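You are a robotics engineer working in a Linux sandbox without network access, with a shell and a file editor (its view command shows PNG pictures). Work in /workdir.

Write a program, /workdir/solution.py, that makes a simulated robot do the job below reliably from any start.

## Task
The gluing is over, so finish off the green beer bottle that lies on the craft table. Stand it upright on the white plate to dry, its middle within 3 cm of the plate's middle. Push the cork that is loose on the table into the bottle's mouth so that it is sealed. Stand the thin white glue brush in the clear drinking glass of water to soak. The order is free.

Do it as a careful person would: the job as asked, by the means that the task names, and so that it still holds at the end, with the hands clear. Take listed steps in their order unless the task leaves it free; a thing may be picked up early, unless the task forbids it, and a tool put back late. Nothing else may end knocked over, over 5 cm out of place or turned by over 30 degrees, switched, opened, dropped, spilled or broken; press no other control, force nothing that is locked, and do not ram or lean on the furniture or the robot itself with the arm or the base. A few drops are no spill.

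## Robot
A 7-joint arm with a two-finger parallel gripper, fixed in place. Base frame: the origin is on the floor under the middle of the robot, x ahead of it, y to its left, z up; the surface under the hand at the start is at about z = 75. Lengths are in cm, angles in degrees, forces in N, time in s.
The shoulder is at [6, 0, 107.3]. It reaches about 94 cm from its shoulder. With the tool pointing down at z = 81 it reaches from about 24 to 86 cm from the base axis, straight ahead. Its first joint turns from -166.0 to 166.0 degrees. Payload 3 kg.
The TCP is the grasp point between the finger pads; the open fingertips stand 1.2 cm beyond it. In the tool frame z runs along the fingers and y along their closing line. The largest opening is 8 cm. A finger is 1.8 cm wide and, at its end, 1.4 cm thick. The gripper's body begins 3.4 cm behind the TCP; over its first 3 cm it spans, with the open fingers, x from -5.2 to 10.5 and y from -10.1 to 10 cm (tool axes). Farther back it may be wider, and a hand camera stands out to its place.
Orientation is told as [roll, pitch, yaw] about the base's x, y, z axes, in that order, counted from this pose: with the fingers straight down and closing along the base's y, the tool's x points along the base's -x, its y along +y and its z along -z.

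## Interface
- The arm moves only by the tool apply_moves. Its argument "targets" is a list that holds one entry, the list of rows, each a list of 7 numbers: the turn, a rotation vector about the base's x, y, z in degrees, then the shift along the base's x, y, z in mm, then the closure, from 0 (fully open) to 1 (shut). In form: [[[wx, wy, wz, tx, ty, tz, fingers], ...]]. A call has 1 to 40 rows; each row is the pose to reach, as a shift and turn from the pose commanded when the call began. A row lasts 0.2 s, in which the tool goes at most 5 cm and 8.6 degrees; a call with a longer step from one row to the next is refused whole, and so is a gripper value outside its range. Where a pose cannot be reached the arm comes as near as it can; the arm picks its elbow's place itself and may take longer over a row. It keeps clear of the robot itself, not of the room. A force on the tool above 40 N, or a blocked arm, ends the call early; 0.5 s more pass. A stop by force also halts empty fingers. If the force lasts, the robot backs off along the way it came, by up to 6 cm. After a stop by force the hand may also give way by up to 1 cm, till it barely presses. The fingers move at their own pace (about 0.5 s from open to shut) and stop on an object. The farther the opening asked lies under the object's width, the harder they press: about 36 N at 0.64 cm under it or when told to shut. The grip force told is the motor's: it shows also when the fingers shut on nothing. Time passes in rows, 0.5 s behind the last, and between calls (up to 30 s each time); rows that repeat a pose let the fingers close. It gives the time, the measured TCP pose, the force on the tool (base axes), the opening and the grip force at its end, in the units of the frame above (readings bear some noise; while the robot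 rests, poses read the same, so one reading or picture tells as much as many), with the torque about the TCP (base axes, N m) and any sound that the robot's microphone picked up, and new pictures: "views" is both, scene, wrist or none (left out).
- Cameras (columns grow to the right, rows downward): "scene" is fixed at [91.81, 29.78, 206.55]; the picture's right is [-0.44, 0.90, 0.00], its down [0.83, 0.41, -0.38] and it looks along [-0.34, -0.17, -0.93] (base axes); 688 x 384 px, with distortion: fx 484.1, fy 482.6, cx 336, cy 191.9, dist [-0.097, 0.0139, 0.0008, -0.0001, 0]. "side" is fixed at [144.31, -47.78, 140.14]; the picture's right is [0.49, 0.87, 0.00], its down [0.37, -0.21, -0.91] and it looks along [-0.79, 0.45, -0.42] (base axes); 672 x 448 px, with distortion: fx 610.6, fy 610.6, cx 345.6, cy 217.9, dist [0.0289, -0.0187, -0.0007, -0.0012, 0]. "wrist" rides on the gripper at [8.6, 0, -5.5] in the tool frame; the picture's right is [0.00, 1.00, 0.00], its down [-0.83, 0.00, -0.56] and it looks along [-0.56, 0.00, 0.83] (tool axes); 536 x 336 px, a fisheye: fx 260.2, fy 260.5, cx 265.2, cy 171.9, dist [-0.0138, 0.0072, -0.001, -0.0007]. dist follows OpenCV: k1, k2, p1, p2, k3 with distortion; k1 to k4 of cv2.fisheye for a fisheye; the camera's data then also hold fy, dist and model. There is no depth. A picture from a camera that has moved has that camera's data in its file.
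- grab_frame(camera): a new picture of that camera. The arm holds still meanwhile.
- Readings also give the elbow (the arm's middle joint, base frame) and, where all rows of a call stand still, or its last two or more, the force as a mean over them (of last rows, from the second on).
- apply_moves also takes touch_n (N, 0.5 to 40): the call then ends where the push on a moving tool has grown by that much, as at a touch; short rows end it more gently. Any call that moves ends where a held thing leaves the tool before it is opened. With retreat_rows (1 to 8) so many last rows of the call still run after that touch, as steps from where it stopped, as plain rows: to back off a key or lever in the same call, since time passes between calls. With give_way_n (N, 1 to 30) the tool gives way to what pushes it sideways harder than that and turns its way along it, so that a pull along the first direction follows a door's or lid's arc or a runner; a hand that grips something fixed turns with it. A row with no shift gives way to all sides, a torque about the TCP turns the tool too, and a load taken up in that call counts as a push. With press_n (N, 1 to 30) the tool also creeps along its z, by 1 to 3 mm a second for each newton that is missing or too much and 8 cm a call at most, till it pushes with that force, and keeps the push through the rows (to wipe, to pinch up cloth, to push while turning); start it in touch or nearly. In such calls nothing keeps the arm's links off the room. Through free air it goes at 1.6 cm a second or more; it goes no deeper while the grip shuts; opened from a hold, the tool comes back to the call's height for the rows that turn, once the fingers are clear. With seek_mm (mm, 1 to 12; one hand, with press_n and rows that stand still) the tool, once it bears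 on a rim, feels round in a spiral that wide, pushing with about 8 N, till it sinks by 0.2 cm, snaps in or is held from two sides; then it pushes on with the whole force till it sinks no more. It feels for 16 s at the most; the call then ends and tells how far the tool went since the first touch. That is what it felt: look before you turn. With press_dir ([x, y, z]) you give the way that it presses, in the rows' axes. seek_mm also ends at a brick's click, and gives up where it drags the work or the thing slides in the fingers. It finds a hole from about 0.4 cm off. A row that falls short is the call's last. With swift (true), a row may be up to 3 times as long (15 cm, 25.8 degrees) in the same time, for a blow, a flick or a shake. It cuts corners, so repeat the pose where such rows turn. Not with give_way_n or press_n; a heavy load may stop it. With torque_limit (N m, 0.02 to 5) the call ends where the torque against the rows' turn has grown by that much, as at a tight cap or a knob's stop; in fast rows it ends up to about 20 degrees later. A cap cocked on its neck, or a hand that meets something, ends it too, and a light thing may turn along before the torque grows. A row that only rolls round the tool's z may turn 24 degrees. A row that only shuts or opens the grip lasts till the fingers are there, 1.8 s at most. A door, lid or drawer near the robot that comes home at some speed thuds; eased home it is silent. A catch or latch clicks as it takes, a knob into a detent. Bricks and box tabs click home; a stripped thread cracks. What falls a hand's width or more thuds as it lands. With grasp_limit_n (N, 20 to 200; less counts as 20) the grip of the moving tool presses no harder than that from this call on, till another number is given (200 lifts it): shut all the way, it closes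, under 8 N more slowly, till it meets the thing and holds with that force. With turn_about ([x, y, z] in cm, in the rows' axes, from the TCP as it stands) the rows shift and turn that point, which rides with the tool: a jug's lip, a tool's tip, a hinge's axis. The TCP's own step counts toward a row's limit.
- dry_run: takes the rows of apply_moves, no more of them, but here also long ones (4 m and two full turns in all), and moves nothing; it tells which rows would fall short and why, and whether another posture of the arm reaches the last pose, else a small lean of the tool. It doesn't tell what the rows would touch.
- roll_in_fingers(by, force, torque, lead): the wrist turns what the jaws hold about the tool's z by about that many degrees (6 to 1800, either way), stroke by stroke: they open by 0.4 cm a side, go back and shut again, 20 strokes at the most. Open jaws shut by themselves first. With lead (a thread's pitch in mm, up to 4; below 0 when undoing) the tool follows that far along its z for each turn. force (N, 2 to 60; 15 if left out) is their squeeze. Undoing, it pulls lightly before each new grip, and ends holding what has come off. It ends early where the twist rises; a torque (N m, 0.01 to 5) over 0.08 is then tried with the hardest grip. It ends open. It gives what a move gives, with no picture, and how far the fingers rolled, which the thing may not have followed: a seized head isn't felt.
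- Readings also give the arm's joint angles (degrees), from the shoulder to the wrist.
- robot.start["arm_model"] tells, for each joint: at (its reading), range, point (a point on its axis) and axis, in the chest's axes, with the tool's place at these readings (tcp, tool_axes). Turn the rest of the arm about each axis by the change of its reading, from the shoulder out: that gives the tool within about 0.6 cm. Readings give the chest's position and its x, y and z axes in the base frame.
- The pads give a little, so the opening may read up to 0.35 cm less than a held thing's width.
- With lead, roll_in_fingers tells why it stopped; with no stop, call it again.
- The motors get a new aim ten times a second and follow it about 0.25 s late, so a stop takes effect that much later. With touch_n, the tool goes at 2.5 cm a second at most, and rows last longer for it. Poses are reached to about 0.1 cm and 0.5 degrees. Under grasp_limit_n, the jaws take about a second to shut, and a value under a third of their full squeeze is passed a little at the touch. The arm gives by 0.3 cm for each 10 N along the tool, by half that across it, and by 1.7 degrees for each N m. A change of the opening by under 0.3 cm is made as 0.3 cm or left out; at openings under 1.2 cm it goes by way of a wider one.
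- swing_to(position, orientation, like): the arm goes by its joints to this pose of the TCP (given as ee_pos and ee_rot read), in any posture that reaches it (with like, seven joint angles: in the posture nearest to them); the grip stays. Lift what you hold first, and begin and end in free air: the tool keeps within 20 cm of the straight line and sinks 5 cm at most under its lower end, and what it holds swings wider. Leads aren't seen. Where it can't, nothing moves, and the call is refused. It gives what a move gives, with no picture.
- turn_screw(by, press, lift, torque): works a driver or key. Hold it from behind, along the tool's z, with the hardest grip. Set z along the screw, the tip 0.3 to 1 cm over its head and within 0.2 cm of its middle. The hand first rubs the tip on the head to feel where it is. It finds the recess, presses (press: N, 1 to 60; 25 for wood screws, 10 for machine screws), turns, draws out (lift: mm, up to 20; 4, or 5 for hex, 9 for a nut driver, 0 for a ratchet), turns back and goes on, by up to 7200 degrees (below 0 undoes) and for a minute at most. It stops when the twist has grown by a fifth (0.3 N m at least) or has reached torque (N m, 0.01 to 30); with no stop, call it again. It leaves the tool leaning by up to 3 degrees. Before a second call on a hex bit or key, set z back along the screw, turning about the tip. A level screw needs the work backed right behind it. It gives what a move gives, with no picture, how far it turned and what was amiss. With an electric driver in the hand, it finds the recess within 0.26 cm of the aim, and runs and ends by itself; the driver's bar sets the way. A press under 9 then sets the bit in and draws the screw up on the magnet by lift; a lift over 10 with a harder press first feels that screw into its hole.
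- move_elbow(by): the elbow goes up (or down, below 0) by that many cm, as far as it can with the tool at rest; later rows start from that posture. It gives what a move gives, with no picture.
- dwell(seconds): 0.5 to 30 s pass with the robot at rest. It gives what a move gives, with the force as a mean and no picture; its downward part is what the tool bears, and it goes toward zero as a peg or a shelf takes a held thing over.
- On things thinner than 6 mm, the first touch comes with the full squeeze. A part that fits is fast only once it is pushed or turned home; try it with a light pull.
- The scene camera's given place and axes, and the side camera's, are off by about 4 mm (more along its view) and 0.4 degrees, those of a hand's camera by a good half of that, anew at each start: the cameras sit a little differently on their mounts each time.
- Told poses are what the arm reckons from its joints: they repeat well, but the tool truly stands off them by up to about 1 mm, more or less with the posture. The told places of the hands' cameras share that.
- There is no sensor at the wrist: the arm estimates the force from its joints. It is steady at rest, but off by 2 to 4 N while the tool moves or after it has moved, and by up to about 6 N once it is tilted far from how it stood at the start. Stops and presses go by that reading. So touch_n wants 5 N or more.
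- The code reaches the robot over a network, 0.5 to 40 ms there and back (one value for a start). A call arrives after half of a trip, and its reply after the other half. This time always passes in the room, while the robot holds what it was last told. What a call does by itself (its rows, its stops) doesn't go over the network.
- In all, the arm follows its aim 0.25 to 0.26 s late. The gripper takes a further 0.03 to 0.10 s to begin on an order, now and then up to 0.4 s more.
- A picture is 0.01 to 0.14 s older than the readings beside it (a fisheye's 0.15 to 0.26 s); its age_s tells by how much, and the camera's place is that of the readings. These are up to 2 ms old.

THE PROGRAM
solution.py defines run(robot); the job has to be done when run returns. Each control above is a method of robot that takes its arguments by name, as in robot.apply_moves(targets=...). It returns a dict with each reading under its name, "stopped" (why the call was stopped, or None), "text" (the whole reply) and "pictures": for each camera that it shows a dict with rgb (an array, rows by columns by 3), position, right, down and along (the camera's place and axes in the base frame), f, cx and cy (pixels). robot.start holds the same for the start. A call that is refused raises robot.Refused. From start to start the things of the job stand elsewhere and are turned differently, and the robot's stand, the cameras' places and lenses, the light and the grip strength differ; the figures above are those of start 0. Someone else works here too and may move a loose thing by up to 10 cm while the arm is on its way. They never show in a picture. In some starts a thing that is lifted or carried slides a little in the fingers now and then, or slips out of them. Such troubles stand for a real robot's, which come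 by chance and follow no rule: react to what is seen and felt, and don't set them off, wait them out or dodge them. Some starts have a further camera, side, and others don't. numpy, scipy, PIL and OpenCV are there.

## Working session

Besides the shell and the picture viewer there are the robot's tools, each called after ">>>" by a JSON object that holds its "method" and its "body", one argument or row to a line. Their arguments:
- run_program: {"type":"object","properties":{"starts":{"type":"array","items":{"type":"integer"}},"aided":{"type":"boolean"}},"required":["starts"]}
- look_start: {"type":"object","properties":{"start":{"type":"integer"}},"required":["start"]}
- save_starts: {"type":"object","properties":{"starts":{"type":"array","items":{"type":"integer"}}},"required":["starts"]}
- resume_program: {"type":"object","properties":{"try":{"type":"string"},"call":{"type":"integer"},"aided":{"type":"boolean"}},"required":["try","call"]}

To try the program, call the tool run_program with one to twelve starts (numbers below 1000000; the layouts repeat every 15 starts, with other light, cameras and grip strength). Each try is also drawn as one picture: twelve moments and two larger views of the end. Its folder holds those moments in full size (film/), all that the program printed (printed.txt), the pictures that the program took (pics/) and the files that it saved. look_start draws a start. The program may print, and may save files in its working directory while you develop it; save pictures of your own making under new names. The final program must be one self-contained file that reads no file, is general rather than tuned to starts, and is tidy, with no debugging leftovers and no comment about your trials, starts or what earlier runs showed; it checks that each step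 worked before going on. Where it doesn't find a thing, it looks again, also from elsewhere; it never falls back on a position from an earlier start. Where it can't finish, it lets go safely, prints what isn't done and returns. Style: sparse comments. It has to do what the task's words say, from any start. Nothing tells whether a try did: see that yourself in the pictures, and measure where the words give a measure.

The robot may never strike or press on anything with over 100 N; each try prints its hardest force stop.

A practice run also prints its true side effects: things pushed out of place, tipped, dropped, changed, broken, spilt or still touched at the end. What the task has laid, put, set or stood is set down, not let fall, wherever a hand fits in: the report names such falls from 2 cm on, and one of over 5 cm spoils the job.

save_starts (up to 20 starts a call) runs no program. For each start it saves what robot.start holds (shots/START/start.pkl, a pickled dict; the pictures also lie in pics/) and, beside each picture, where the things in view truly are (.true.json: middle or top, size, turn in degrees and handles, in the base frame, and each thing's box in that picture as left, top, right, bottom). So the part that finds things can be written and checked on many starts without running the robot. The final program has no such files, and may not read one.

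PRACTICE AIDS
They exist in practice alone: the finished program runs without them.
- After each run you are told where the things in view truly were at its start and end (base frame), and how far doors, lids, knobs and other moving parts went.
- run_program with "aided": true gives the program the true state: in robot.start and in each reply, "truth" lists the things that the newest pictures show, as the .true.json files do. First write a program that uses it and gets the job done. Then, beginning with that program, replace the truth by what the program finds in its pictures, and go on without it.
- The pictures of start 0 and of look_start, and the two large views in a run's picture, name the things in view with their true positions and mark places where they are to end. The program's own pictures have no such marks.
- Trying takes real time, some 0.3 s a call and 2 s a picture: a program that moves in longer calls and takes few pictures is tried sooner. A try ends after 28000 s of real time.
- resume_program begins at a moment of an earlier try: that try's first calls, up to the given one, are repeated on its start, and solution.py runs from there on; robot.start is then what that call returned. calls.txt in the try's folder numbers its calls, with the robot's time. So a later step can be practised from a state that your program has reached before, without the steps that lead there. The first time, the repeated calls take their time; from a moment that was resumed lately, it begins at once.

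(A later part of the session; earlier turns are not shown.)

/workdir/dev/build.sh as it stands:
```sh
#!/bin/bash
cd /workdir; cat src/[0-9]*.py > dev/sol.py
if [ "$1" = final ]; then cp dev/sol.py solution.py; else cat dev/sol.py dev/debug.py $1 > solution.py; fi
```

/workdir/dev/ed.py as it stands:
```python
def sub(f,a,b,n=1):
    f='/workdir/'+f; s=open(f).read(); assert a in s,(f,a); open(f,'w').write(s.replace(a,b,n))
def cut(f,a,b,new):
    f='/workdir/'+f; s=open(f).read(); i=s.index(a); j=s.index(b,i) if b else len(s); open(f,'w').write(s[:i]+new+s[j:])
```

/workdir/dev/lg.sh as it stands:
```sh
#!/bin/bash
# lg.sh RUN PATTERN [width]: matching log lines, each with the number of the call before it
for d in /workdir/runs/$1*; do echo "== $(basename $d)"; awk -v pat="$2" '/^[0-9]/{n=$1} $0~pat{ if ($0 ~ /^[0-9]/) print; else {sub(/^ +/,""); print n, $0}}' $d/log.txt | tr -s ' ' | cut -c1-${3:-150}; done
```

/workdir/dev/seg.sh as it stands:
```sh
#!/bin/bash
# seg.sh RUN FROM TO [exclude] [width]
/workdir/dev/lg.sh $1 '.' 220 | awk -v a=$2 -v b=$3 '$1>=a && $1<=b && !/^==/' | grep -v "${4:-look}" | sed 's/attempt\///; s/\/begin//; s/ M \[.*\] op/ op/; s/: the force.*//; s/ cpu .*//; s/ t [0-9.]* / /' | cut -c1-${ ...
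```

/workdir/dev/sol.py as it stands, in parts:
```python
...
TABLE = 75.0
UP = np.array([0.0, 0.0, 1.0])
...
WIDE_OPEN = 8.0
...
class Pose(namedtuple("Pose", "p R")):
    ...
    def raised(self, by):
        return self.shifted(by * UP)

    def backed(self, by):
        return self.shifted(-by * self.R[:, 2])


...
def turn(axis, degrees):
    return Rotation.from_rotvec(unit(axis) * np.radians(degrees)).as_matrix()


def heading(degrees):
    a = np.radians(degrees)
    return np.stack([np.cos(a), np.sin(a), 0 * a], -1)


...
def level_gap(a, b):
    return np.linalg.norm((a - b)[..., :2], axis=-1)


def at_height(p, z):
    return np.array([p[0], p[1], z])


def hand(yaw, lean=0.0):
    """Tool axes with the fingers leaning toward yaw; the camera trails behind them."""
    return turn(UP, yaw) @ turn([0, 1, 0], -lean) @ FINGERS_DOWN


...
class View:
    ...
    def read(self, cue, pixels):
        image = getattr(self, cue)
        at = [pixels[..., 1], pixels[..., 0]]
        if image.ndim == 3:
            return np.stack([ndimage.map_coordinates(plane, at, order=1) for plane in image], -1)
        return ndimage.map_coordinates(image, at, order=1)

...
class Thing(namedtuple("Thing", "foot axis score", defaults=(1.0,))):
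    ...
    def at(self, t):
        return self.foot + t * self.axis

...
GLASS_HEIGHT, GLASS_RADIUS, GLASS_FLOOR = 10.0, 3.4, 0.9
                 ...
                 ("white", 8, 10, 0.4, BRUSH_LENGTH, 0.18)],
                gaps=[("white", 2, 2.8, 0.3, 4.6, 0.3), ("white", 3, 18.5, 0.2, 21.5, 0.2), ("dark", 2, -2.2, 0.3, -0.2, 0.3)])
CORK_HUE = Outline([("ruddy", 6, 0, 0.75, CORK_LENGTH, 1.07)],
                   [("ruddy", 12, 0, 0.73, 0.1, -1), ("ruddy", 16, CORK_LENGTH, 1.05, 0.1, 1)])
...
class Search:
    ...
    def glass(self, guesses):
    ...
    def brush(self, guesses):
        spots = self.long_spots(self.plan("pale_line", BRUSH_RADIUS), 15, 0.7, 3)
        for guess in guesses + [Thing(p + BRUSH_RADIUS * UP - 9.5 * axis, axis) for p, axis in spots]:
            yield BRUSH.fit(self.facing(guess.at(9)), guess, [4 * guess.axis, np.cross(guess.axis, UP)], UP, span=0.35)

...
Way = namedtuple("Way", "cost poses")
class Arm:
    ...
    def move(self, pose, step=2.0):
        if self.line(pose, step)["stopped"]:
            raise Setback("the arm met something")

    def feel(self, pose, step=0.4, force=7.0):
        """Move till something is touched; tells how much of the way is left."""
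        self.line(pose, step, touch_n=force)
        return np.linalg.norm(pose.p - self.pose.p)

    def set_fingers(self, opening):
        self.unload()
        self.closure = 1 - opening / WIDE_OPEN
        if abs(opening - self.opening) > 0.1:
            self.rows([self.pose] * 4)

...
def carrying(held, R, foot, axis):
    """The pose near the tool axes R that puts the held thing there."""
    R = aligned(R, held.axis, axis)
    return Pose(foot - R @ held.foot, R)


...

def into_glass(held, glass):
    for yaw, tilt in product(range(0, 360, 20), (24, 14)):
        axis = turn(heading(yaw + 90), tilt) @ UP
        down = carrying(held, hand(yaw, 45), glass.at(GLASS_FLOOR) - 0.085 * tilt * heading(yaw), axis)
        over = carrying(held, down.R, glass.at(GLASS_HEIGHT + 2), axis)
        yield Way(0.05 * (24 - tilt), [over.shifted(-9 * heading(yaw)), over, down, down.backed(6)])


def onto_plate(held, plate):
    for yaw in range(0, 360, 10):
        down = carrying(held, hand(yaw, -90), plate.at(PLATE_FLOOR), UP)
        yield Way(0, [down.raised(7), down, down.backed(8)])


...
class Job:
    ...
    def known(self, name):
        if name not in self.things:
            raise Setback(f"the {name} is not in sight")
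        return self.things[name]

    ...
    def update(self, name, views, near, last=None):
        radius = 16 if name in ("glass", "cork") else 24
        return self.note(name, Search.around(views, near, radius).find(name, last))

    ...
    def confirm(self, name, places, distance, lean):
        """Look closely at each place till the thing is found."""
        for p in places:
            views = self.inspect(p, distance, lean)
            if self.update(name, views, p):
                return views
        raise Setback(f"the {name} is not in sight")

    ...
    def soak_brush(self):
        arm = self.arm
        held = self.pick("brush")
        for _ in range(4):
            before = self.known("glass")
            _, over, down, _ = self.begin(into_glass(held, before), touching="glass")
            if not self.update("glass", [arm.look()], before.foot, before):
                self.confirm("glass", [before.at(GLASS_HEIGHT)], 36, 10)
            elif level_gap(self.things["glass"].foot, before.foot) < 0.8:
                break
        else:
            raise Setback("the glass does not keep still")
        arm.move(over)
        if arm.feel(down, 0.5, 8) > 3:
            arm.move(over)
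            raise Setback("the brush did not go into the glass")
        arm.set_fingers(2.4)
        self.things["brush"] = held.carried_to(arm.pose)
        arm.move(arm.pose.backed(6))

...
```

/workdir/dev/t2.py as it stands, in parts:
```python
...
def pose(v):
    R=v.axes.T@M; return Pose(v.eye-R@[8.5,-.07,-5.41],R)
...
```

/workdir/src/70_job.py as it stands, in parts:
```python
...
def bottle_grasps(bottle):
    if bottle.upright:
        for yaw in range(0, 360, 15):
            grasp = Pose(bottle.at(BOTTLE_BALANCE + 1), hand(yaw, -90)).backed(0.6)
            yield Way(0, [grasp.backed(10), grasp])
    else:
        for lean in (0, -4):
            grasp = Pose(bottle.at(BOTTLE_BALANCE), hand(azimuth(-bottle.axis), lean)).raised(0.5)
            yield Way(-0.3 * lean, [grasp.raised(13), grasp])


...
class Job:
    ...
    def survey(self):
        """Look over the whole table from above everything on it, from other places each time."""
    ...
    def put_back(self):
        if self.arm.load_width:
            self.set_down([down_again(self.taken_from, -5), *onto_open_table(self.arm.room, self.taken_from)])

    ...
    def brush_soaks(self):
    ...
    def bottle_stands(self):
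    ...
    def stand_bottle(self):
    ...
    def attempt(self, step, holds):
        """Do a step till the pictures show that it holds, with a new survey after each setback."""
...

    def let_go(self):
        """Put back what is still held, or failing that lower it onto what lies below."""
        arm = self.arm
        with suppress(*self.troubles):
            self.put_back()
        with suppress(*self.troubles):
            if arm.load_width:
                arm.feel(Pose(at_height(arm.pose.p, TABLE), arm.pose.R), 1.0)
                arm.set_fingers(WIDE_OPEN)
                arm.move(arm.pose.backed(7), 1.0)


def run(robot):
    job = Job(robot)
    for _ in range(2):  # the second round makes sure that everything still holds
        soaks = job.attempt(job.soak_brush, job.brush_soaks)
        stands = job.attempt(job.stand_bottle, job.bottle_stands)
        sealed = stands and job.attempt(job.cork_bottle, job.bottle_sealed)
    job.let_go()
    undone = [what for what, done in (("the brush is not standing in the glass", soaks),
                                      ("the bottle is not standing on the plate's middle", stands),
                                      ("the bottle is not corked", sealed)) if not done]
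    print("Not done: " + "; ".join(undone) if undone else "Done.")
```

View /workdir/view/m.png

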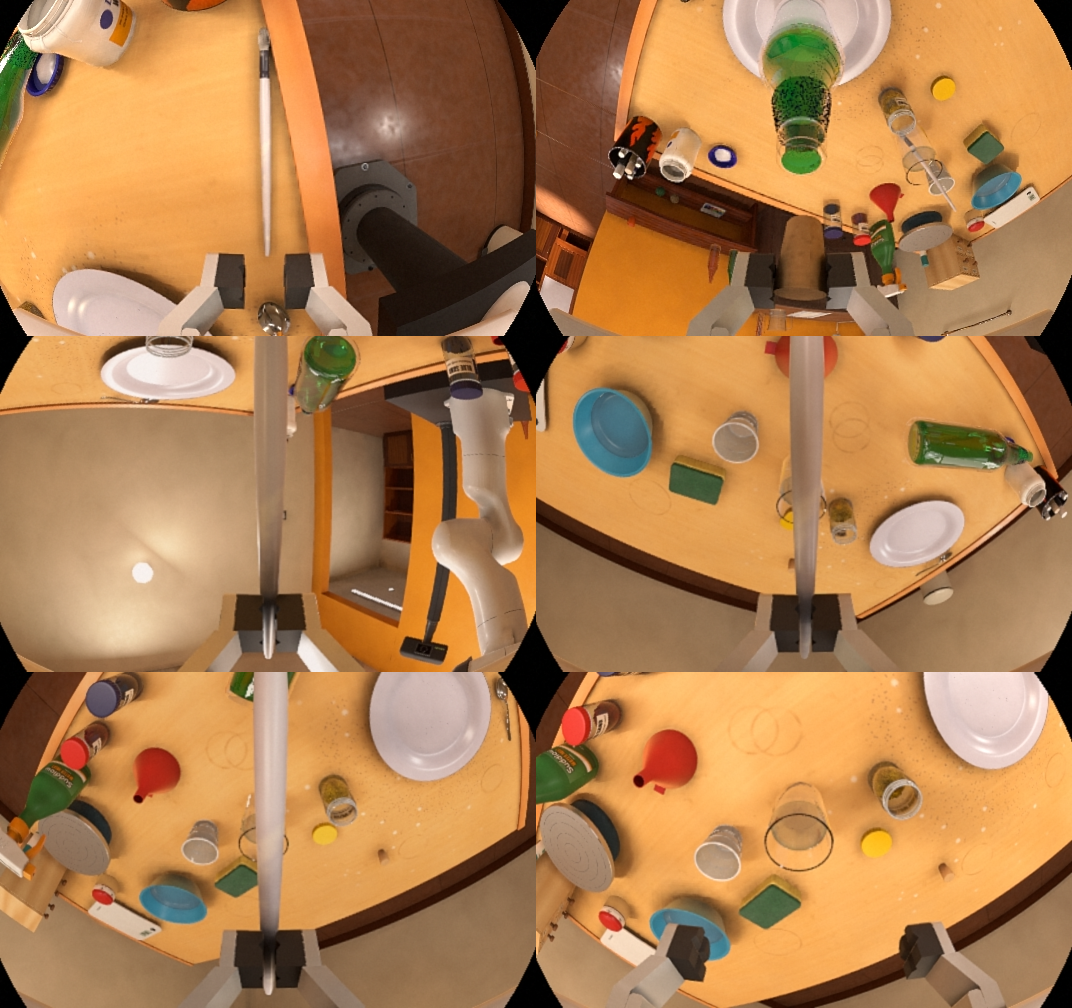

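```bash
cd /workdir/dev; cat ed.py; python - <<'E'
from ed import *
import re
p='/workdir/src/70_job.py'; s=open(p).read()
a=s.index("def into_glass"); b=s.index("def onto_plate")
s=s[:a]+'''def into_glass(held, glass):
    """From a pose where the glass shows beside the held brush."""
    for yaw, tilt, side in product(range(0, 360, 20), (24, 14), (-90, 90)):
        axis = turn(heading(yaw + 90), tilt) @ UP
        down = carrying(held, hand(yaw, 45), glass.at(GLASS_FLOOR) - 0.085 * tilt * heading(yaw), axis)
        over = carrying(held, down.R, glass.at(GLASS_HEIGHT + 2), axis)
        look = Pose(glass.at(GLASS_HEIGHT + 18) - 4 * heading(yaw) + 7 * heading(yaw + side), hand(yaw, 20))
        yield Way(0.05 * (24 - tilt), [look, over, down, down.backed(6)])


'''+s[b:]
old='''            if not self.update("glass", [arm.look()], before.foot, before):
                self.confirm("glass", [before.at(GLASS_HEIGHT)], 36, 10)
            elif level_gap(self.things["glass"].foot, before.foot) < 0.8:
                break
'''
new='''            self.update("glass", [arm.look()], before.foot, before)
            if level_gap(self.known("glass").foot, before.foot) < 0.8:
                break
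'''
assert old in s; s=s.replace(old,new); open(p,'w').write(s)
p='/workdir/src/40_find.py'; s=open(p).read()
old='''("white", 3, 18.5, 0.2, 21.5, 0.2), ("dark", 2, -2.2, 0.3, -0.2, 0.3)])'''
new='''("white", 3, 18.5, 0.2, 21.5, 0.2),
                      ("dark", 2, -2.2, 0.3, -0.2, 0.3)])'''
assert old in s; s=s.replace(old,new); open(p,'w').write(s)
E
cat > f2.py <<'E'
def FAULTS(rng):
    yield 'move_glass', 1
    yield 'move_brush', 1
    yield 'move_bottle', 1
    yield 'move_plate', 1
    yield 'move_cork', 1
E
cd ..; bash dev/build.sh "dev/fault.py dev/f2.py"; awk 'length>120{print FILENAME": "FNR}' src/*.py; python -m pyflakes dev/sol.py
```

```text
def sub(f,a,b,n=1):
    f='/workdir/'+f; s=open(f).read(); assert a in s,(f,a); open(f,'w').write(s.replace(a,b,n))
def cut(f,a,b,new):
    f='/workdir/'+f; s=open(f).read(); i=s.index(a); j=s.index(b,i) if b else len(s); open(f,'w').write(s[:i]+new+s[j:])
python3.13: No module named pyflakes
```

>>> {"method": "run_program", "body": {
  "starts": [112,113,120,121,124,126],
  "aided": true
}}

```text
start 112: the program ran to its end; ended at 255 s after 175 calls; force stops 0; side effects: none; picture: runs/022_start112/film.png
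truly, at the start (base frame, cm): beer bottle middle [41.4, 19.0, 78.7], turned -148.0 degrees; plate top [64.6, 29.3, 75.3], turned 90.0 degrees; glue brush middle [50.8, 44.1, 75.4], turned 173.0 degrees; rinsing glass middle [63.7, -2.7, 80.0], turned 165.0 degrees; blue sand jar lid middle [35.0, -4.5, 82.6], turned 78.0 degrees; blue sand jar middle [35.0, -4.5, 78.9], turned 78.0 degrees; glue jar lid middle [37.8, 26.9, 75.7], turned 89.0 degrees; glue jar middle [37.8, 35.3, 79.7], turned 90.0 degrees; pink paint tube cap middle [36.5, 42.2, 84.5], turned 37.0 degrees; red sand jar lid middle [35.8, -14.0, 82.6], turned 87.0 degrees; paint bottle cap middle [35.0, 43.7, 85.0], turned 60.0 degrees; small spray bottle trigger middle [39.0, -23.0, 93.0], turned to -0.0 degrees (shut 0.0, open 20.0); purple paint tube cap middle [31.5, 43.6, 84.5], turned -67.0 degrees; paint bottle cap middle [33.9, 45.6, 86.2], turned 110.0 degrees; white paint tube cap middle [37.5, 45.8, 84.6], turned 108.0 degrees; pink paint tube middle [36.2, 42.6, 80.0], turned 37.0 degrees
truly, at the end (base frame, cm): beer bottle middle [65.2, 29.2, 89.3], turned 151.0 degrees; plate top [64.6, 29.3, 75.3], turned 90.0 degrees; glue brush middle [62.2, -1.4, 83.6], turned -38.0 degrees; rinsing glass middle [63.7, -2.7, 80.0], turned 165.0 degrees; bottle cork middle [65.2, 29.2, 102.9], turned 107.0 degrees; plate middle [64.6, 29.3, 76.1], turned 90.0 degrees; yellow sand jar middle [67.5, 8.5, 78.9], turned 82.0 degrees; teaspoon middle [71.0, 45.5, 75.7], turned -176.0 degrees; pink paint tube cap middle [36.5, 42.2, 84.5], turned 37.0 degrees; white paint tube cap middle [37.5, 45.8, 84.6], turned 108.0 degrees; glue jar middle [37.8, 35.3, 79.7], turned 90.0 degrees; paint bottle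 cap middle [35.0, 43.7, 85.0], turned 60.0 degrees; paint bottle cap middle [33.9, 45.6, 86.2], turned 110.0 degrees; glue jar lid middle [37.8, 26.9, 75.6], turned 89.0 degrees; pink paint tube middle [36.2, 42.6, 80.0], turned 37.0 degrees; yellow sand jar lid middle [75.5, 2.5, 75.5], turned 90.0 degrees
truly, parts that move: small spray bottle trigger turns from 0 (shut) to 20 (open) degrees: -0 at the start, -0 to -0 on the way, -0 at the end; banding wheel plate turns from 0 (shut) to 360 (open) degrees: -0 at the start, -0 to -0 on the way, -0 at the end; spares drawer slides from 0 (shut) to 95 (open) mm: 0 at the start, 0 to 0 on the way, 0 at the end; tubes drawer slides from 0 (shut) to 95 (open) mm: 0 at the start, 0 to 0 on the way, 0 at the end; dial turns from 0 (shut) to 355 (open) degrees: 0 at the start, 0 to 0 on the way, 0 at the end; corks drawer slides from 0 (shut) to 95 (open) mm: 0 at the start, 0 to 0 on the way, 0 at the end; sticks drawer slides from 0 (shut) to 95 (open) mm: 0 at the start, 0 to 0 on the way, 0 at the end
{'move_glass': 1, 'move_brush': 1, 'move_bottle': 1, 'move_plate': 1, 'move_cork': 1}
103 cork_bottle: the cork is not where it was
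175 Done.
175 cpu 40 MB 287

start 113: the program ran to its end; ended at 232 s after 168 calls; force stops 0; side effects: none; picture: runs/022_start113/film.png
truly, at the start (base frame, cm): beer bottle middle [48.6, 61.0, 78.7], turned 32.0 degrees; plate top [19.7, 51.8, 75.3], turned -8.0 degrees; glue brush middle [39.1, 32.6, 75.4], turned -10.0 degrees; rinsing glass middle [26.2, 81.4, 80.0], turned -85.0 degrees; plate middle [19.7, 51.8, 76.1], turned -8.0 degrees; pink paint tube cap middle [53.5, 37.8, 84.5], turned -143.0 degrees; white paint tube cap middle [52.5, 34.2, 84.6], turned -72.0 degrees; paint bottle cap middle [55.0, 36.3, 85.0], turned -120.0 degrees; teaspoon middle [19.0, 34.5, 75.7], turned 4.0 degrees; paint bottle cap middle [56.1, 34.4, 86.2], turned -70.0 degrees; glue jar middle [52.2, 44.7, 79.7], turned -90.0 degrees; purple paint tube cap middle [58.5, 36.4, 84.5], turned 113.0 degrees; paint bottle middle [55.0, 36.3, 80.4], turned -120.0 degrees; yellow sand jar middle [22.5, 71.5, 78.9], turned -98.0 degrees; glue jar lid middle [52.2, 53.1, 75.7], turned -91.0 degrees; paint bottle middle [56.1, 34.4, 81.0], turned -70.0 degrees
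truly, at the end (base frame, cm): beer bottle middle [20.5, 50.4, 89.3], turned 61.0 degrees; plate top [19.7, 51.8, 75.3], turned -8.0 degrees; glue brush middle [26.1, 83.4, 83.6], turned -83.0 degrees; rinsing glass middle [26.2, 81.4, 80.0], turned -85.0 degrees; bottle cork middle [20.5, 50.4, 102.9], turned -109.0 degrees; plate middle [19.7, 51.8, 76.1], turned -8.0 degrees; teaspoon middle [19.0, 34.5, 75.7], turned 4.0 degrees; yellow sand jar middle [22.5, 71.5, 78.9], turned -98.0 degrees; pink paint tube cap middle [53.5, 37.8, 84.5], turned -143.0 degrees
truly, parts that move: small spray bottle trigger turns from 0 (shut) to 20 (open) degrees: -0 at the start, -0 to -0 on the way, -0 at the end
{'move_glass': 1, 'move_brush': 1, 'move_bottle': 1, 'move_plate': 1, 'move_cork': 1}
96 cork_bottle: the cork is not where it was
168 Done.
168 cpu 37 MB 273

start 120: the program ran to its end; ended at 240 s after 170 calls; force stops 0; side effects: none; picture: runs/022_start120/film.png
truly, at the start (base frame, cm): beer bottle middle [41.4, 14.0, 78.7], turned -148.0 degrees; plate top [64.6, 24.3, 75.3], turned 90.0 degrees; glue brush middle [49.3, 33.1, 75.4], turned -110.0 degrees; rinsing glass middle [62.7, -9.6, 80.0], turned 19.0 degrees; blue sand jar lid middle [35.0, -9.5, 82.6], turned 78.0 degrees; glue jar lid middle [37.8, 21.9, 75.7], turned 89.0 degrees; blue sand jar middle [35.0, -9.5, 78.9], turned 78.0 degrees; yellow sand jar middle [67.5, 3.5, 78.9], turned 82.0 degrees; glue jar middle [37.8, 30.3, 79.7], turned 90.0 degrees; pink paint tube cap middle [36.5, 37.2, 84.5], turned 37.0 degrees; red sand jar lid middle [35.8, -19.0, 82.6], turned 87.0 degrees; paint bottle cap middle [35.0, 38.7, 85.0], turned 60.0 degrees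; small spray bottle trigger middle [39.0, -28.0, 93.0], turned to -0.0 degrees (shut 0.0, open 20.0); funnel middle [47.7, -17.6, 79.1], turned -70.0 degrees; paint bottle cap middle [33.9, 40.6, 86.2], turned 110.0 degrees; white paint tube cap middle [37.5, 40.8, 84.6], turned 108.0 degrees
truly, at the end (base frame, cm): beer bottle middle [64.8, 24.4, 89.3], turned 162.0 degrees; plate top [64.6, 24.3, 75.3], turned 90.0 degrees; glue brush middle [64.7, -9.7, 83.6], turned 178.0 degrees; rinsing glass middle [62.7, -9.6, 80.0], turned 19.0 degrees; bottle cork middle [64.8, 24.4, 102.9], turned 109.0 degrees; plate middle [64.6, 24.3, 76.1], turned 90.0 degrees; yellow sand jar middle [67.5, 3.5, 78.9], turned 82.0 degrees; teaspoon middle [71.0, 40.5, 75.7], turned -176.0 degrees; pink paint tube cap middle [36.5, 37.2, 84.5], turned 37.0 degrees; white paint tube cap middle [37.5, 40.8, 84.6], turned 108.0 degrees; glue jar middle [37.8, 30.3, 79.7], turned 90.0 degrees; paint bottle cap middle [35.0, 38.7, 85.0], turned 60.0 degrees; paint bottle cap middle [33.9, 40.6, 86.2], turned 110.0 degrees; pink paint tube middle [36.2, 37.6, 80.0], turned 37.0 degrees; glue jar lid middle [37.8, 21.9, 75.6], turned 89.0 degrees; white paint tube middle [37.0, 40.7, 80.1], turned 108.0 degrees
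truly, parts that move: small spray bottle trigger turns from 0 (shut) to 20 (open) degrees: -0 at the start, -0 to -0 on the way, -0 at the end; banding wheel plate turns from 0 (shut) to 360 (open) degrees: -0 at the start, -0 to -0 on the way, -0 at the end; spares drawer slides from 0 (shut) to 95 (open) mm: 0 at the start, 0 to 0 on the way, 0 at the end; sticks drawer slides from 0 (shut) to 95 (open) mm: 0 at the start, 0 to 0 on the way, 0 at the end; dial turns from 0 (shut) to 355 (open) degrees: 0 at the start, 0 to 0 on the way, 0 at the end; corks drawer slides from 0 (shut) to 95 (open) mm: 0 at the start, 0 to 0 on the way, 0 at the end; tubes drawer slides from 0 (shut) to 95 (open) mm: 0 at the start, 0 to 0 on the way, 0 at the end
{'move_glass': 1, 'move_brush': 1, 'move_bottle': 1, 'move_plate': 1, 'move_cork': 1}
98 cork_bottle: the cork is not where it was
170 Done.
170 cpu 40 MB 287

start 121: the program ran to its end; ended at 316 s after 218 calls; force stops 0; side effects: none; picture: runs/022_start121/film.png
truly, at the start (base frame, cm): beer bottle middle [41.4, 14.0, 78.7], turned -148.0 degrees; plate top [64.6, 24.3, 75.3], turned 90.0 degrees; glue brush middle [49.3, 33.2, 75.4], turned -110.0 degrees; rinsing glass middle [61.8, -5.8, 80.0], turned 15.0 degrees; glue jar middle [37.8, 30.4, 79.7], turned 90.0 degrees; pink paint tube cap middle [36.5, 37.3, 84.5], turned 37.0 degrees; glue jar lid middle [37.8, 21.9, 75.7], turned 89.0 degrees; blue sand jar lid middle [35.0, -9.5, 82.6], turned 78.0 degrees; paint bottle cap middle [35.0, 38.7, 85.0], turned 60.0 degrees; paint bottle cap middle [33.9, 40.6, 86.2], turned 110.0 degrees; purple paint tube cap middle [31.5, 38.6, 84.5], turned -67.0 degrees; white paint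 tube cap middle [37.5, 40.9, 84.6], turned 108.0 degrees; pink paint tube middle [36.2, 37.6, 80.0], turned 37.0 degrees; blue sand jar middle [35.0, -9.5, 78.9], turned 78.0 degrees; purple paint tube middle [32.1, 38.9, 80.1], turned -67.0 degrees; paint bottle middle [35.0, 38.7, 80.4], turned 60.0 degrees
truly, at the end (base frame, cm): beer bottle middle [64.4, 24.5, 89.3], turned 21.0 degrees; plate top [64.6, 24.3, 75.3], turned 90.0 degrees; glue brush middle [63.7, -5.3, 83.6], turned -164.0 degrees; rinsing glass middle [61.8, -5.8, 80.0], turned 15.0 degrees; bottle cork middle [64.4, 24.5, 102.9], turned -139.0 degrees; plate middle [64.6, 24.3, 76.1], turned 90.0 degrees; yellow sand jar middle [67.5, 3.5, 78.9], turned 82.0 degrees; teaspoon middle [71.0, 40.5, 75.7], turned -176.0 degrees; pink paint tube cap middle [36.5, 37.3, 84.5], turned 37.0 degrees; white paint tube cap middle [37.5, 40.9, 84.6], turned 108.0 degrees; glue jar middle [37.8, 30.4, 79.7], turned 90.0 degrees; paint bottle cap middle [35.0, 38.7, 85.0], turned 60.0 degrees; paint bottle cap middle [33.9, 40.6, 86.2], turned 110.0 degrees; glue jar lid middle [37.8, 22.0, 75.6], turned 90.0 degrees; white paint tube middle [37.0, 40.7, 80.1], turned 108.0 degrees; purple paint tube cap middle [31.5, 38.6, 84.5], turned -67.0 degrees
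truly, parts that move: small spray bottle trigger turns from 0 (shut) to 20 (open) degrees: -0 at the start, -0 to -0 on the way, -0 at the end; banding wheel plate turns from 0 (shut) to 360 (open) degrees: -0 at the start, -0 to -0 on the way, -0 at the end; spares drawer slides from 0 (shut) to 95 (open) mm: 0 at the start, 0 to 0 on the way, 0 at the end; tubes drawer slides from 0 (shut) to 95 (open) mm: 0 at the start, 0 to 0 on the way, 0 at the end; sticks drawer slides from 0 (shut) to 95 (open) mm: 0 at the start, 0 to 0 on the way, 0 at the end; corks drawer slides from 0 (shut) to 95 (open) mm: 0 at the start, 0 to 0 on the way, 0 at the end; dial turns from 0 (shut) to 355 (open) degrees: 0 at the start, 0 to 0 on the way, 0 at the end
{'move_glass': 1, 'move_brush': 1, 'move_bottle': 1, 'move_plate': 1, 'move_cork': 1}
94 cork_bottle: it is out of reach
136 cork_bottle: it slipped out of the fingers
218 Done.
218 cpu 52 MB 302

start 124: the program ran to its end; ended at 244 s after 172 calls; force stops 0; side effects: none; picture: runs/022_start124/film.png
truly, at the start (base frame, cm): beer bottle middle [41.4, 14.0, 78.7], turned -148.0 degrees; plate top [73.6, 22.7, 75.3], turned -76.0 degrees; glue brush middle [56.1, 33.1, 75.4], turned -99.0 degrees; rinsing glass middle [59.3, -6.9, 80.0], turned 26.0 degrees; paint bottle cap middle [33.9, 40.6, 86.2], turned 110.0 degrees; paint bottle cap middle [35.0, 38.7, 85.0], turned 60.0 degrees; pink paint tube cap middle [36.5, 37.2, 84.5], turned 37.0 degrees; purple paint tube cap middle [31.5, 38.6, 84.5], turned -67.0 degrees; white paint tube cap middle [37.5, 40.8, 84.6], turned 108.0 degrees; pink paint tube middle [36.2, 37.6, 80.0], turned 37.0 degrees; purple paint tube middle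 [32.1, 38.9, 80.1], turned -67.0 degrees; white paint tube middle [37.0, 40.7, 80.1], turned 108.0 degrees; paint bottle middle [35.0, 38.7, 80.4], turned 60.0 degrees; paint bottle middle [33.9, 40.6, 81.0], turned 110.0 degrees; glue jar middle [37.8, 30.3, 79.7], turned 90.0 degrees; flame tin middle [34.5, 39.9, 79.6], turned 90.0 degrees
truly, at the end (base frame, cm): beer bottle middle [73.5, 22.7, 89.3], turned 141.0 degrees; plate top [73.6, 22.7, 75.3], turned -76.0 degrees; glue brush middle [61.1, -6.2, 83.6], turned -159.0 degrees; rinsing glass middle [59.3, -6.9, 80.0], turned 26.0 degrees; bottle cork middle [73.5, 22.7, 102.9], turned 105.0 degrees; plate middle [73.6, 22.7, 76.1], turned -76.0 degrees; yellow sand jar middle [67.5, 3.5, 78.9], turned 82.0 degrees; teaspoon middle [71.0, 40.5, 75.7], turned -176.0 degrees; yellow sand jar lid middle [75.5, -2.5, 75.5], turned 90.0 degrees
truly, parts that move: small spray bottle trigger turns from 0 (shut) to 20 (open) degrees: -0 at the start, -0 to -0 on the way, -0 at the end; banding wheel plate turns from 0 (shut) to 360 (open) degrees: -0 at the start, -0 to -0 on the way, -0 at the end; spares drawer slides from 0 (shut) to 95 (open) mm: 0 at the start, 0 to 0 on the way, 0 at the end; tubes drawer slides from 0 (shut) to 95 (open) mm: 0 at the start, 0 to 0 on the way, 0 at the end; sticks drawer slides from 0 (shut) to 95 (open) mm: 0 at the start, 0 to 0 on the way, 0 at the end; corks drawer slides from 0 (shut) to 95 (open) mm: 0 at the start, 0 to 0 on the way, 0 at the end; dial turns from 0 (shut) to 355 (open) degrees: 0 at the start, 0 to 0 on the way, 0 at the end
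{'move_glass': 1, 'move_brush': 1, 'move_bottle': 1, 'move_plate': 1, 'move_cork': 1}
101 cork_bottle: the cork is not where it was
172 Done.
172 cpu 39 MB 297

start 126: the program ran to its end; ended at 236 s after 172 calls; force stops 0; side effects: none; picture: runs/022_start126/film.png
truly, at the start (base frame, cm): beer bottle middle [41.4, 19.0, 78.7], turned -148.0 degrees; plate top [64.6, 29.3, 75.3], turned 90.0 degrees; glue brush middle [49.3, 38.1, 75.4], turned -110.0 degrees; rinsing glass middle [63.4, -1.9, 80.0], turned 155.0 degrees; small spray bottle trigger middle [39.0, -23.0, 93.0], turned to -0.0 degrees (shut 0.0, open 20.0); red sand jar lid middle [35.8, -14.0, 82.6], turned 87.0 degrees; small spray bottle middle [36.0, -23.5, 86.2], turned -170.0 degrees; blue sand jar lid middle [35.0, -4.5, 82.6], turned 78.0 degrees; red sand jar middle [35.8, -14.0, 78.9], turned 87.0 degrees; funnel middle [47.7, -12.6, 79.1], turned -70.0 degrees; blue sand jar middle [35.0, -4.5, 78.9], turned 78.0 degrees; banding wheel plate middle [43.5, -35.5, 80.5], turned to -0.0 degrees (shut 0.0, open 360.0); mixing cup middle [61.5, -14.5, 78.0], turned 90.0 degrees; banding wheel middle [43.5, -35.5, 77.3], turned 90.0 degrees
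truly, at the end (base frame, cm): beer bottle middle [63.9, 29.0, 89.3], turned 161.0 degrees; plate top [64.6, 29.3, 75.3], turned 90.0 degrees; glue brush middle [65.4, -1.9, 83.6], turned -180.0 degrees; rinsing glass middle [63.4, -1.9, 80.0], turned 155.0 degrees; bottle cork middle [63.9, 29.0, 102.9], turned 109.0 degrees; plate middle [64.6, 29.3, 76.1], turned 90.0 degrees; yellow sand jar middle [67.5, 8.5, 78.9], turned 82.0 degrees; pink paint tube cap middle [36.5, 42.2, 84.5], turned 37.0 degrees; teaspoon middle [71.0, 45.5, 75.7], turned -176.0 degrees; white paint tube cap middle [37.5, 45.8, 84.6], turned 108.0 degrees; glue jar middle [37.8, 35.3, 79.7], turned 90.0 degrees; paint bottle cap middle [35.0, 43.7, 85.0], turned 60.0 degrees; paint bottle cap middle [33.9, 45.6, 86.2], turned 110.0 degrees; glue jar lid middle [37.8, 26.9, 75.6], turned 89.0 degrees; pink paint tube middle [36.2, 42.6, 80.0], turned 37.0 degrees; white paint tube middle [37.0, 45.7, 80.1], turned 108.0 degrees
truly, parts that move: small spray bottle trigger turns from 0 (shut) to 20 (open) degrees: -0 at the start, -0 to -0 on the way, -0 at the end; banding wheel plate turns from 0 (shut) to 360 (open) degrees: -0 at the start, -0 to -0 on the way, -0 at the end; spares drawer slides from 0 (shut) to 95 (open) mm: 0 at the start, 0 to 0 on the way, 0 at the end; sticks drawer slides from 0 (shut) to 95 (open) mm: 0 at the start, 0 to 0 on the way, 0 at the end; dial turns from 0 (shut) to 355 (open) degrees: 0 at the start, 0 to 0 on the way, 0 at the end; tubes drawer slides from 0 (shut) to 95 (open) mm: 0 at the start, 0 to 0 on the way, 0 at the end; corks drawer slides from 0 (shut) to 95 (open) mm: 0 at the start, 0 to 0 on the way, 0 at the end
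{'move_glass': 1, 'move_brush': 1, 'move_bottle': 1, 'move_plate': 1, 'move_cork': 1}
99 cork_bottle: the cork is not where it was
172 Done.
172 cpu 39 MB 285
```

```bash
cd /workdir; for s in 112 113 120 121 124 126; do grep -A1 -E 'look wrist soak_brush$' runs/022_start$s/log.txt | grep find | sed 's/np.float64//g' | tr -s ' ' | cut -c1-120; grep 'plan soak_brush way' runs/022_start$s/log.txt | tr -s ' '; done; dev/seg.sh 022_start121 128 137 zzz 170; dev/lg.sh 022_start121 'TRUTH|INHAND'; cat dev/r1.py
```

```text
128 look wrist cork_bottle/fetch_cork/confirm/inspect
128 find cork scores [0.75, 0.5, 0.5] at [88.21 5.01 76.6 ] [0. 0. 1.] err [0.21 0.01 0. ]
129 apply [84.83, 7.11, 85.25] [ 0 -15 -31] F [-1.8, -0.4, -0.8] op 4.81 g 0.0 
129 plan cork_bottle/fetch_cork/_pick2/pick/approach way [(68, np.float64(0.0))] gap/strain 4.5#27/0.0 3.0#27/0.0
130 swing [87.61, 5.21, 84.44] [ 0 -15 -16] F [-2.6, 0.3, -2.1] op 4.81 g 0.0 q [10 60 -9 63 3 43 21] dq 0 
131 look wrist cork_bottle/fetch_cork/_pick2/pick/approach
131 fit CORK score 0.49 moved [-0.07 -0. 0. ] turned 0.0 tilt 0.0 0 err [0.14 0.01 0. ]
132 apply [87.81, 5.09, 81.4] [ 0 -15 -17] F [-2.0, 0.3, -0.5] op 4.81 g 0.0 
133 apply [88.09, 5.13, 78.0] [ 0 -15 -16] F [-2.0, 0.8, -0.8] op 4.81 g 0.0 
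134 apply [88.1, 5.12, 78.02] [ 0 -15 -17] F [-2.1, 0.7, -0.4] op 2.04 g 16.8 
134 INHAND bottle cork None -> [ 0.45 -0.05 1.35] tilt 2
135 apply [88.1, 5.12, 78.02] [ 0 -15 -17] F [-2.2, 0.8, -0.4] op 2.0 g 42.2 
136 apply [88.05, 5.06, 85.0] [ 0 -15 -16] F [-2.2, -0.9, 0.1] op 0.0 g 32.3 stopped in row 4: the held thing left the tool; the commande
136 TRUTH bottle cork [88.0, 5.1, 76.6] -> [79.3, 8.1, 75.9] yaw 90.0 70.0 tilt 84
136 PRINT cork_bottle: it slipped out of the fingers
137 look scene survey
== 022_start121
34 INHAND glue brush None -> [4. 0.18 3.3 ] tilt 1
43 TRUTH glue brush [63.7, -5.1, 84.6] -> [63.7, -5.3, 83.6] yaw -161.0 -164.0 tilt 61
57 INHAND beer bottle None -> [ 1.12 -0.08 0.58] tilt 90
64 INHAND beer bottle [ 1.12 -0.08 0.58] -> [0.87 0.06 0.48] tilt 1
134 INHAND bottle cork None -> [ 0.45 -0.05 1.35] tilt 2
136 TRUTH bottle cork [88.0, 5.1, 76.6] -> [79.3, 8.1, 75.9] yaw 90.0 70.0 tilt 84
180 INHAND bottle cork None -> [ 1.2 -0.02 1.12] tilt 84
196 TRUTH bottle cork [64.3, 24.7, 103.4] -> [64.4, 24.5, 103.0] yaw -138.0 -139.0 tilt 0
def _run(robot):
    job = Job(robot); job.survey()
    job.plate_before_slip = Thing(np.array([77.6, 27.9, 75]), UP)
    job.restore_plate(); print(job.things['plate'].foot)
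    job.plate_before_slip = Thing(np.array([80, 20.0, 75]), UP)
    job.restore_plate(); print(job.things['plate'].foot)
```

```bash
cd /workdir; for s in 112 113 120 121 124 126; do grep -A1 -E 'look wrist attempt/soak_brush$' runs/022_start$s/log.txt | grep find | sed 's/np.float64//g' | tr -s ' ' | cut -c1-120; grep 'plan attempt/soak_brush/begin' runs/022_start$s/log.txt | tr -s ' ' | cut -c30-; done; dev/seg.sh 022_start121 178 204 'plan|swing' 170
```

```text
 find glass scores [(0.74)] at [63.72 -2.35 80. ] [0. 0. 1.] err [0.02 0.35 0. ] cpu 0.2
 find glass scores [(0.72), (0.72)] at [63.75 -2.39 80. ] [0. 0. 1.] err [0.05 0.31 0. ] cpu 0.2
n way [(28, 0.0)] gap/strain 16.2#-6/0.0 5.5#-13/0.0 2.4#-12/0.0 5.8#34/0.0 cpu 0.8
n way [(28, 0.0)] gap/strain 16.0#34/0.0 13.1#19/0.0 6.0#19/0.0 4.8#34/0.0 cpu 0.8
 find glass scores [(0.79)] at [26.24 81.39 80. ] [0. 0. 1.] err [ 0.04 -0.01 0. ] cpu 0.2
 find glass scores [(0.76), (0.76)] at [26.73 81.26 80. ] [0. 0. 1.] err [ 0.53 -0.14 0. ] cpu 0.1
n way [(23, 0.5)] gap/strain 7.6#-13/0.0 15.2#19/0.0 1.5#-13/0.0 8.5#19/0.0 cpu 0.5
n way [(20, 0.0)] gap/strain 9.5#-13/0.0 15.1#19/0.0 5.9#19/0.0 9.4#19/0.0 cpu 0.5
 find glass scores [(0.62)] at [62.79 -9.55 80. ] [0. 0. 1.] err [0.09 0.05 0. ] cpu 0.2
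 find glass scores [(0.73), (0.73)] at [62.76 -9.54 80. ] [0. 0. 1.] err [0.06 0.06 0. ] cpu 0.2
n way [(65, 0.0)] gap/strain 11.7#-13/0.0 13.2#19/0.0 4.8#-13/0.0 9.3#-10/0.0 cpu 0.9
n way [(1, 0.0)] gap/strain 9.5#-13/0.0 15.0#19/0.0 6.7#0/0.0 9.2#19/0.0 cpu 0.9
 find glass scores [(0.72)] at [62.17 -5.81 80. ] [0. 0. 1.] err [ 0.37 -0.01 0. ] cpu 0.2
 find glass scores [(0.74), (0.74)] at [62.08 -5.91 80. ] [0. 0. 1.] err [ 0.28 -0.11 0. ] cpu 0.2
n way [(5, 0.0)] gap/strain 8.3#-13/0.0 12.8#-13/0.0 3.5#-7/0.0 8.5#19/0.0 cpu 0.9
n way [(5, 0.0)] gap/strain 9.9#-13/0.0 13.4#32/0.0 8.4#0/0.0 8.9#19/0.0 cpu 0.9
 find glass scores [(0.58)] at [59.27 -6.93 80. ] [0. 0. 1.] err [-0.03 -0.03 0. ] cpu 0.2
 find glass scores [(0.55), (0.55)] at [59.24 -7.02 80. ] [0. 0. 1.] err [-0.06 -0.12 0. ] cpu 0.2
n way [(4, 0.0)] gap/strain 10.5#-13/0.0 14.3#19/0.0 7.5#6/0.0 10.3#19/0.0 cpu 0.9
n way [(4, 0.0)] gap/strain 9.5#-13/0.0 14.2#19/0.0 5.7#19/0.0 6.1#19/0.0 cpu 0.9
 find glass scores [(0.63)] at [63.65 -2.05 80. ] [0. 0. 1.] err [ 0.25 -0.15 0. ] cpu 0.2
 find glass scores [(0.73), (0.73)] at [63.56 -1.88 80. ] [0. 0. 1.] err [0.16 0.02 0. ] cpu 0.2
n way [(69, 0.0)] gap/strain 12.2#-13/0.0 14.0#19/0.0 6.0#19/0.0 9.8#26/0.0 cpu 1.0
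n way [(1, 0.0)] gap/strain 8.8#-13/0.0 16.1#19/0.0 7.4#0/1.7 11.0#19/0.6 cpu 1.0
178 apply [80.64, 7.66, 80.18] [ 0 15 -20] F [-2.0, 1.2, 1.1] op 4.81 g 0.1 
179 apply [80.69, 7.61, 76.7] [ 0 15 -20] F [-2.6, 0.3, 0.4] op 4.81 g 0.1 
180 apply [80.66, 7.61, 76.67] [ 0 15 -20] F [-2.4, -0.1, 0.0] op 2.04 g 16.4 
180 INHAND bottle cork None -> [ 1.2 -0.02 1.12] tilt 84
181 apply [80.66, 7.6, 76.67] [ 0 15 -20] F [-2.3, -0.2, -0.2] op 2.0 g 42.1 
182 apply [80.62, 7.57, 83.59] [ 0 15 -20] F [-1.7, -0.5, -0.3] op 2.0 g 42.4 
182 plan cork_bottle/insert_cork way [(5, 0)] gap/strain 2.7#-2/0.0 0.7#-2/0.0
183 swing [83.85, 7.91, 99.49] [ 5 4 -20] F [-2.2, 0.2, -0.2] op 2.0 g 42.0 q [ 4 57 0 42 7 84 23] dq 0 
184 swing [64.79, 23.96, 114.78] [ 0 -69 122] F [-2.2, 1.8, 1.4] op 2.0 g 41.8 q [ -30 39 49 81 37 94 -109] dq 0 
185 swing [64.85, 23.98, 109.81] [ 0 -69 122] F [-2.7, 1.4, 2.1] op 2.0 g 42.6 q [ -29 41 48 84 36 91 -113] dq 0 
186 look wrist cork_bottle/insert_cork
186 fit CORK score 0.74 moved [-0. 0.01 0.02] turned 0.8 tilt 0.7 1 err [0. 0.13 0.19]
186 fit NECK score 0.69 moved [ 0.1 -0.17 0. ] turned 0.0 tilt 0.0 0 err [ 0.19 -0.2 0.15]
187 apply [64.87, 23.81, 107.39] [ 0 -70 123] F [-2.1, 1.2, 2.9] op 2.0 g 41.9 
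188 apply [64.86, 23.82, 106.86] [ 0 -70 123] F [-2.2, 1.3, 2.0] op 2.0 g 42.3 
189 apply [64.92, 23.82, 106.26] [ 0 -70 123] F [-3.2, 0.6, 2.6] op 2.0 g 42.0 stopped in row 9
190 apply [64.86, 23.79, 109.77] [ -1 -70 123] F [-3.6, 0.6, 1.4] op 2.0 g 42.4 
190 plan cork_bottle/insert_cork way [(5, 0)] gap/strain 2.7#-2/0.0 0.7#-2/0.0
191 swing [64.89, 23.91, 109.69] [ 0 -70 122] F [-2.5, 0.4, 0.9] op 2.0 g 42.5 q [ -29 42 48 84 36 91 -113] dq 0 
192 look wrist cork_bottle/insert_cork
192 fit CORK score 0.74 moved [-0.02 0.02 0.02] turned 0.8 tilt 0.9 1 err [-0.07 0.08 0.2 ]
192 fit NECK score 0.71 moved [-0.27 0.34 0. ] turned 0.0 tilt 0.0 0 err [-0.18 0.31 0.15]
193 apply [64.53, 24.23, 107.45] [ -1 -69 123] F [-3.8, 0.6, 1.6] op 2.0 g 41.9 
194 apply [64.61, 24.21, 106.87] [ -1 -69 123] F [-3.1, 0.7, 2.5] op 2.0 g 42.1 
195 apply [64.58, 24.27, 104.87] [ -1 -69 123] F [-2.9, 0.0, 2.0] op 2.0 g 42.3 
196 apply [64.58, 24.26, 104.87] [ -1 -69 123] F [-3.0, 0.3, 2.2] op 4.0 g 0.1 
196 TRUTH bottle cork [64.3, 24.7, 103.4] -> [64.4, 24.5, 103.0] yaw -138.0 -139.0 tilt 0
197 apply [64.55, 24.24, 108.84] [ -1 -69 123] F [-3.4, 0.8, 1.9] op 4.0 g 0.0 
198 apply [64.55, 24.24, 108.85] [ -1 -69 123] F [-2.6, 0.8, 1.4] op 0.0 g 34.3 
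198 plan cork_bottle/press_cork way [(18, 0.0)] gap/strain 3.2#-4/0.0 3.5#-4/0.0
199 swing [62.65, 24.96, 114.65] [-16 -18 165] F [-3.2, 0.3, -0.3] op 0.0 g 34.1 q [ -22 18 45 91 11 80 -143] dq 0 
200 swing [64.43, 24.5, 108.39] [ 0 0 -157] F [-2.1, 0.8, 0.2] op 0.0 g 34.2 q [ -17 20 45 97 -15 70 -170] dq 2 
201 apply [64.55, 24.51, 105.78] [ 0 0 -157] F [-3.3, 0.6, 3.5] op 0.0 g 34.0 stopped in row 27
202 apply [64.51, 24.37, 110.76] [ 0 0 -157] F [-1.4, 0.0, -0.2] op 0.0 g 33.8 
202 plan bottle_sealed/cork_in_mouth/inspect way [(0, 0.0)] gap/strain 6.0#-2/0.0
203 swing [63.14, 22.1, 110.83] [ 0 -15 58] F [-2.3, 1.5, 0.2] op 0.0 g 33.9 q [-12 4 32 112 9 53 -43] dq 6 
204 look wrist bottle_sealed/cork_in_mouth/inspect
204 plan bottle_sealed/cork_in_mouth/inspect way [(0, 0.0)] gap/strain 6.0#-2/0.0
```

View /workdir/runs/022_start121/film.png

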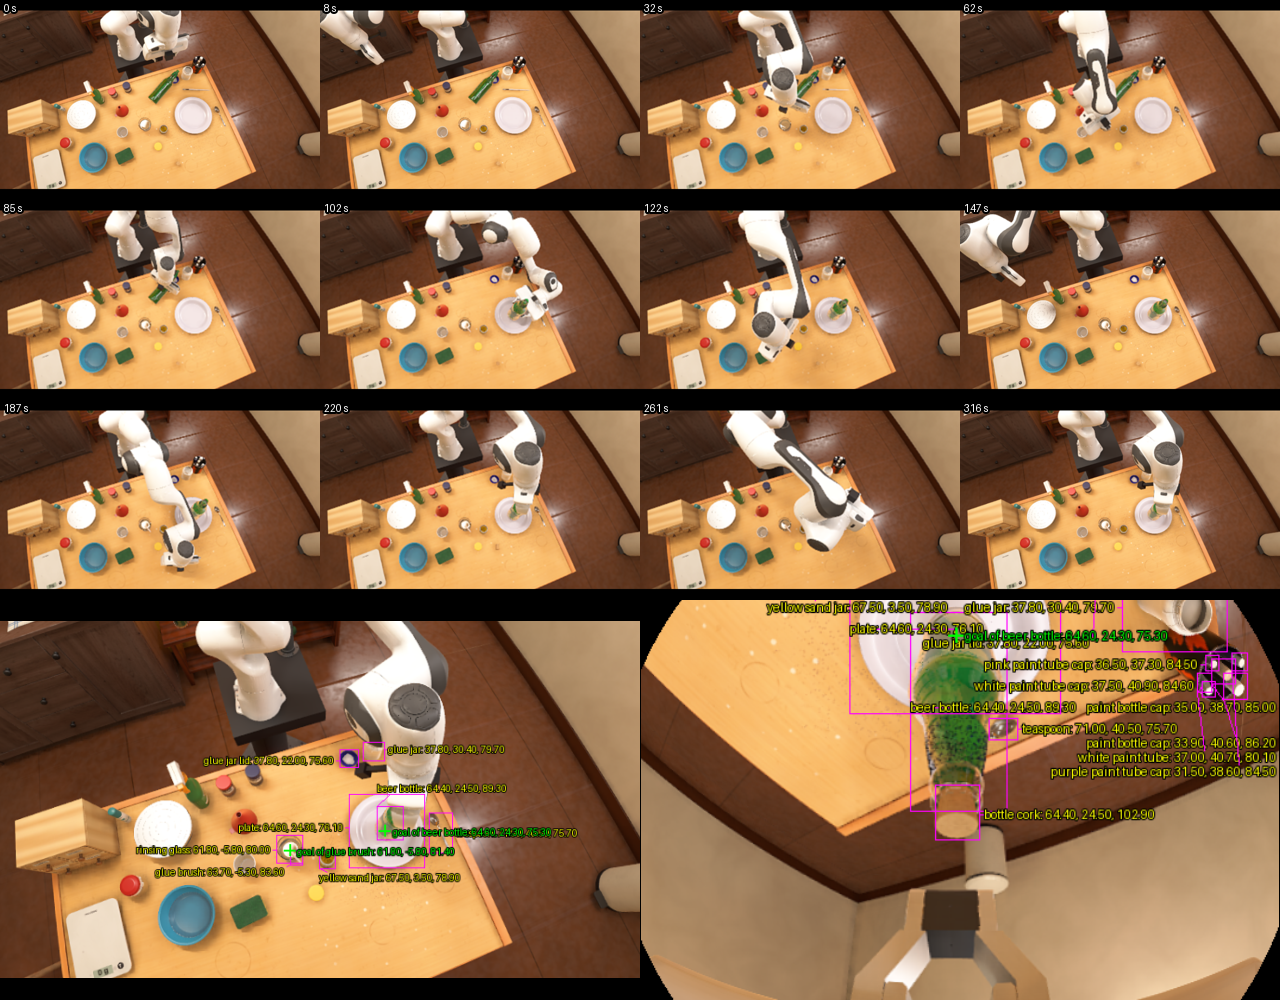

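```bash
cd /workdir/dev; python - <<'E'
from ed import *
cut('src/70_job.py','    def let_go','def run(robot)','''    def withdraw(self):
        """Put back what is still held, or failing that lower it onto what lies below; then lift the hand clear."""
        arm = self.arm
        with suppress(*self.troubles):
            self.put_back()
        with suppress(*self.troubles):
            if arm.load_width:
                arm.feel(Pose(at_height(arm.pose.p, TABLE), arm.pose.R), 1.0)
                arm.set_fingers(WIDE_OPEN)
                arm.move(arm.pose.backed(7), 1.0)
            arm.move(arm.pose.raised(12))


''')
sub('src/70_job.py','job.let_go()','job.withdraw()')
E
cat > r2.py <<'E'
def _run(robot):
    job = Job(robot); job.survey(); print(job.brush_soaks())
    print(job.bottle_stands()); job.stand_bottle(); print(job.bottle_stands())
    print(job.attempt(job.cork_bottle, job.bottle_sealed)); job.withdraw()
E
cd ..; bash dev/build.sh dev/r2.py
```

```text
(no output)
```

>>> {"method": "resume_program", "body": {
  "try": "022_start113",
  "call": 168,
  "aided": true
}}

```text
start 113: the program ran to its end; ended at 333 s after 70 calls; force stops 0; side effects: none; picture: runs/023_start113/film.png
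truly, at the start (base frame, cm): beer bottle middle [48.6, 61.0, 78.7], turned 32.0 degrees; plate top [19.7, 51.8, 75.3], turned -8.0 degrees; glue brush middle [39.1, 32.6, 75.4], turned -10.0 degrees; rinsing glass middle [26.2, 81.4, 80.0], turned -85.0 degrees; plate middle [19.7, 51.8, 76.1], turned -8.0 degrees; pink paint tube cap middle [53.5, 37.8, 84.5], turned -143.0 degrees; white paint tube cap middle [52.5, 34.2, 84.6], turned -72.0 degrees; paint bottle cap middle [55.0, 36.3, 85.0], turned -120.0 degrees; teaspoon middle [19.0, 34.5, 75.7], turned 4.0 degrees; paint bottle cap middle [56.1, 34.4, 86.2], turned -70.0 degrees; glue jar middle [52.2, 44.7, 79.7], turned -90.0 degrees; purple paint tube cap middle [58.5, 36.4, 84.5], turned 113.0 degrees; paint bottle middle [55.0, 36.3, 80.4], turned -120.0 degrees; yellow sand jar middle [22.5, 71.5, 78.9], turned -98.0 degrees; glue jar lid middle [52.2, 53.1, 75.7], turned -91.0 degrees; paint bottle middle [56.1, 34.4, 81.0], turned -70.0 degrees
truly, at the end (base frame, cm): beer bottle middle [20.3, 51.6, 89.3], turned 63.0 degrees; plate top [19.7, 51.8, 75.3], turned -8.0 degrees; glue brush middle [26.1, 83.4, 83.6], turned -83.0 degrees; rinsing glass middle [26.2, 81.4, 80.0], turned -85.0 degrees; bottle cork middle [20.3, 51.6, 102.9], turned -107.0 degrees
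truly, parts that move: small spray bottle trigger turns from 0 (shut) to 20 (open) degrees: -0 at the start, -0 to -0 on the way, -0 at the end
25 True
30 True
solution.py:967: UserWarning: Gimbal lock detected. Setting third angle to zero since it is not possible to uniquely determine all angles.
  self.arm.travel(goal)
52 True
67 True
68 cpu 15 MB 244
```

```bash
cd /workdir/dev; python - <<'E'
from ed import *
sub('src/70_job.py','BOTTLE_BALANCE + 1), hand(yaw, -90))','BOTTLE_BALANCE + 1), hand(yaw, -87))')
E
cat > f1.py <<'E'
def FAULTS(rng):
    yield 'drop_brush', int(rng.uniform(2, 30))
    yield 'drop_cork', int(rng.uniform(3, 45))
E
cd ..; bash dev/build.sh "dev/fault.py dev/f1.py"
```

```text
(no output)
```

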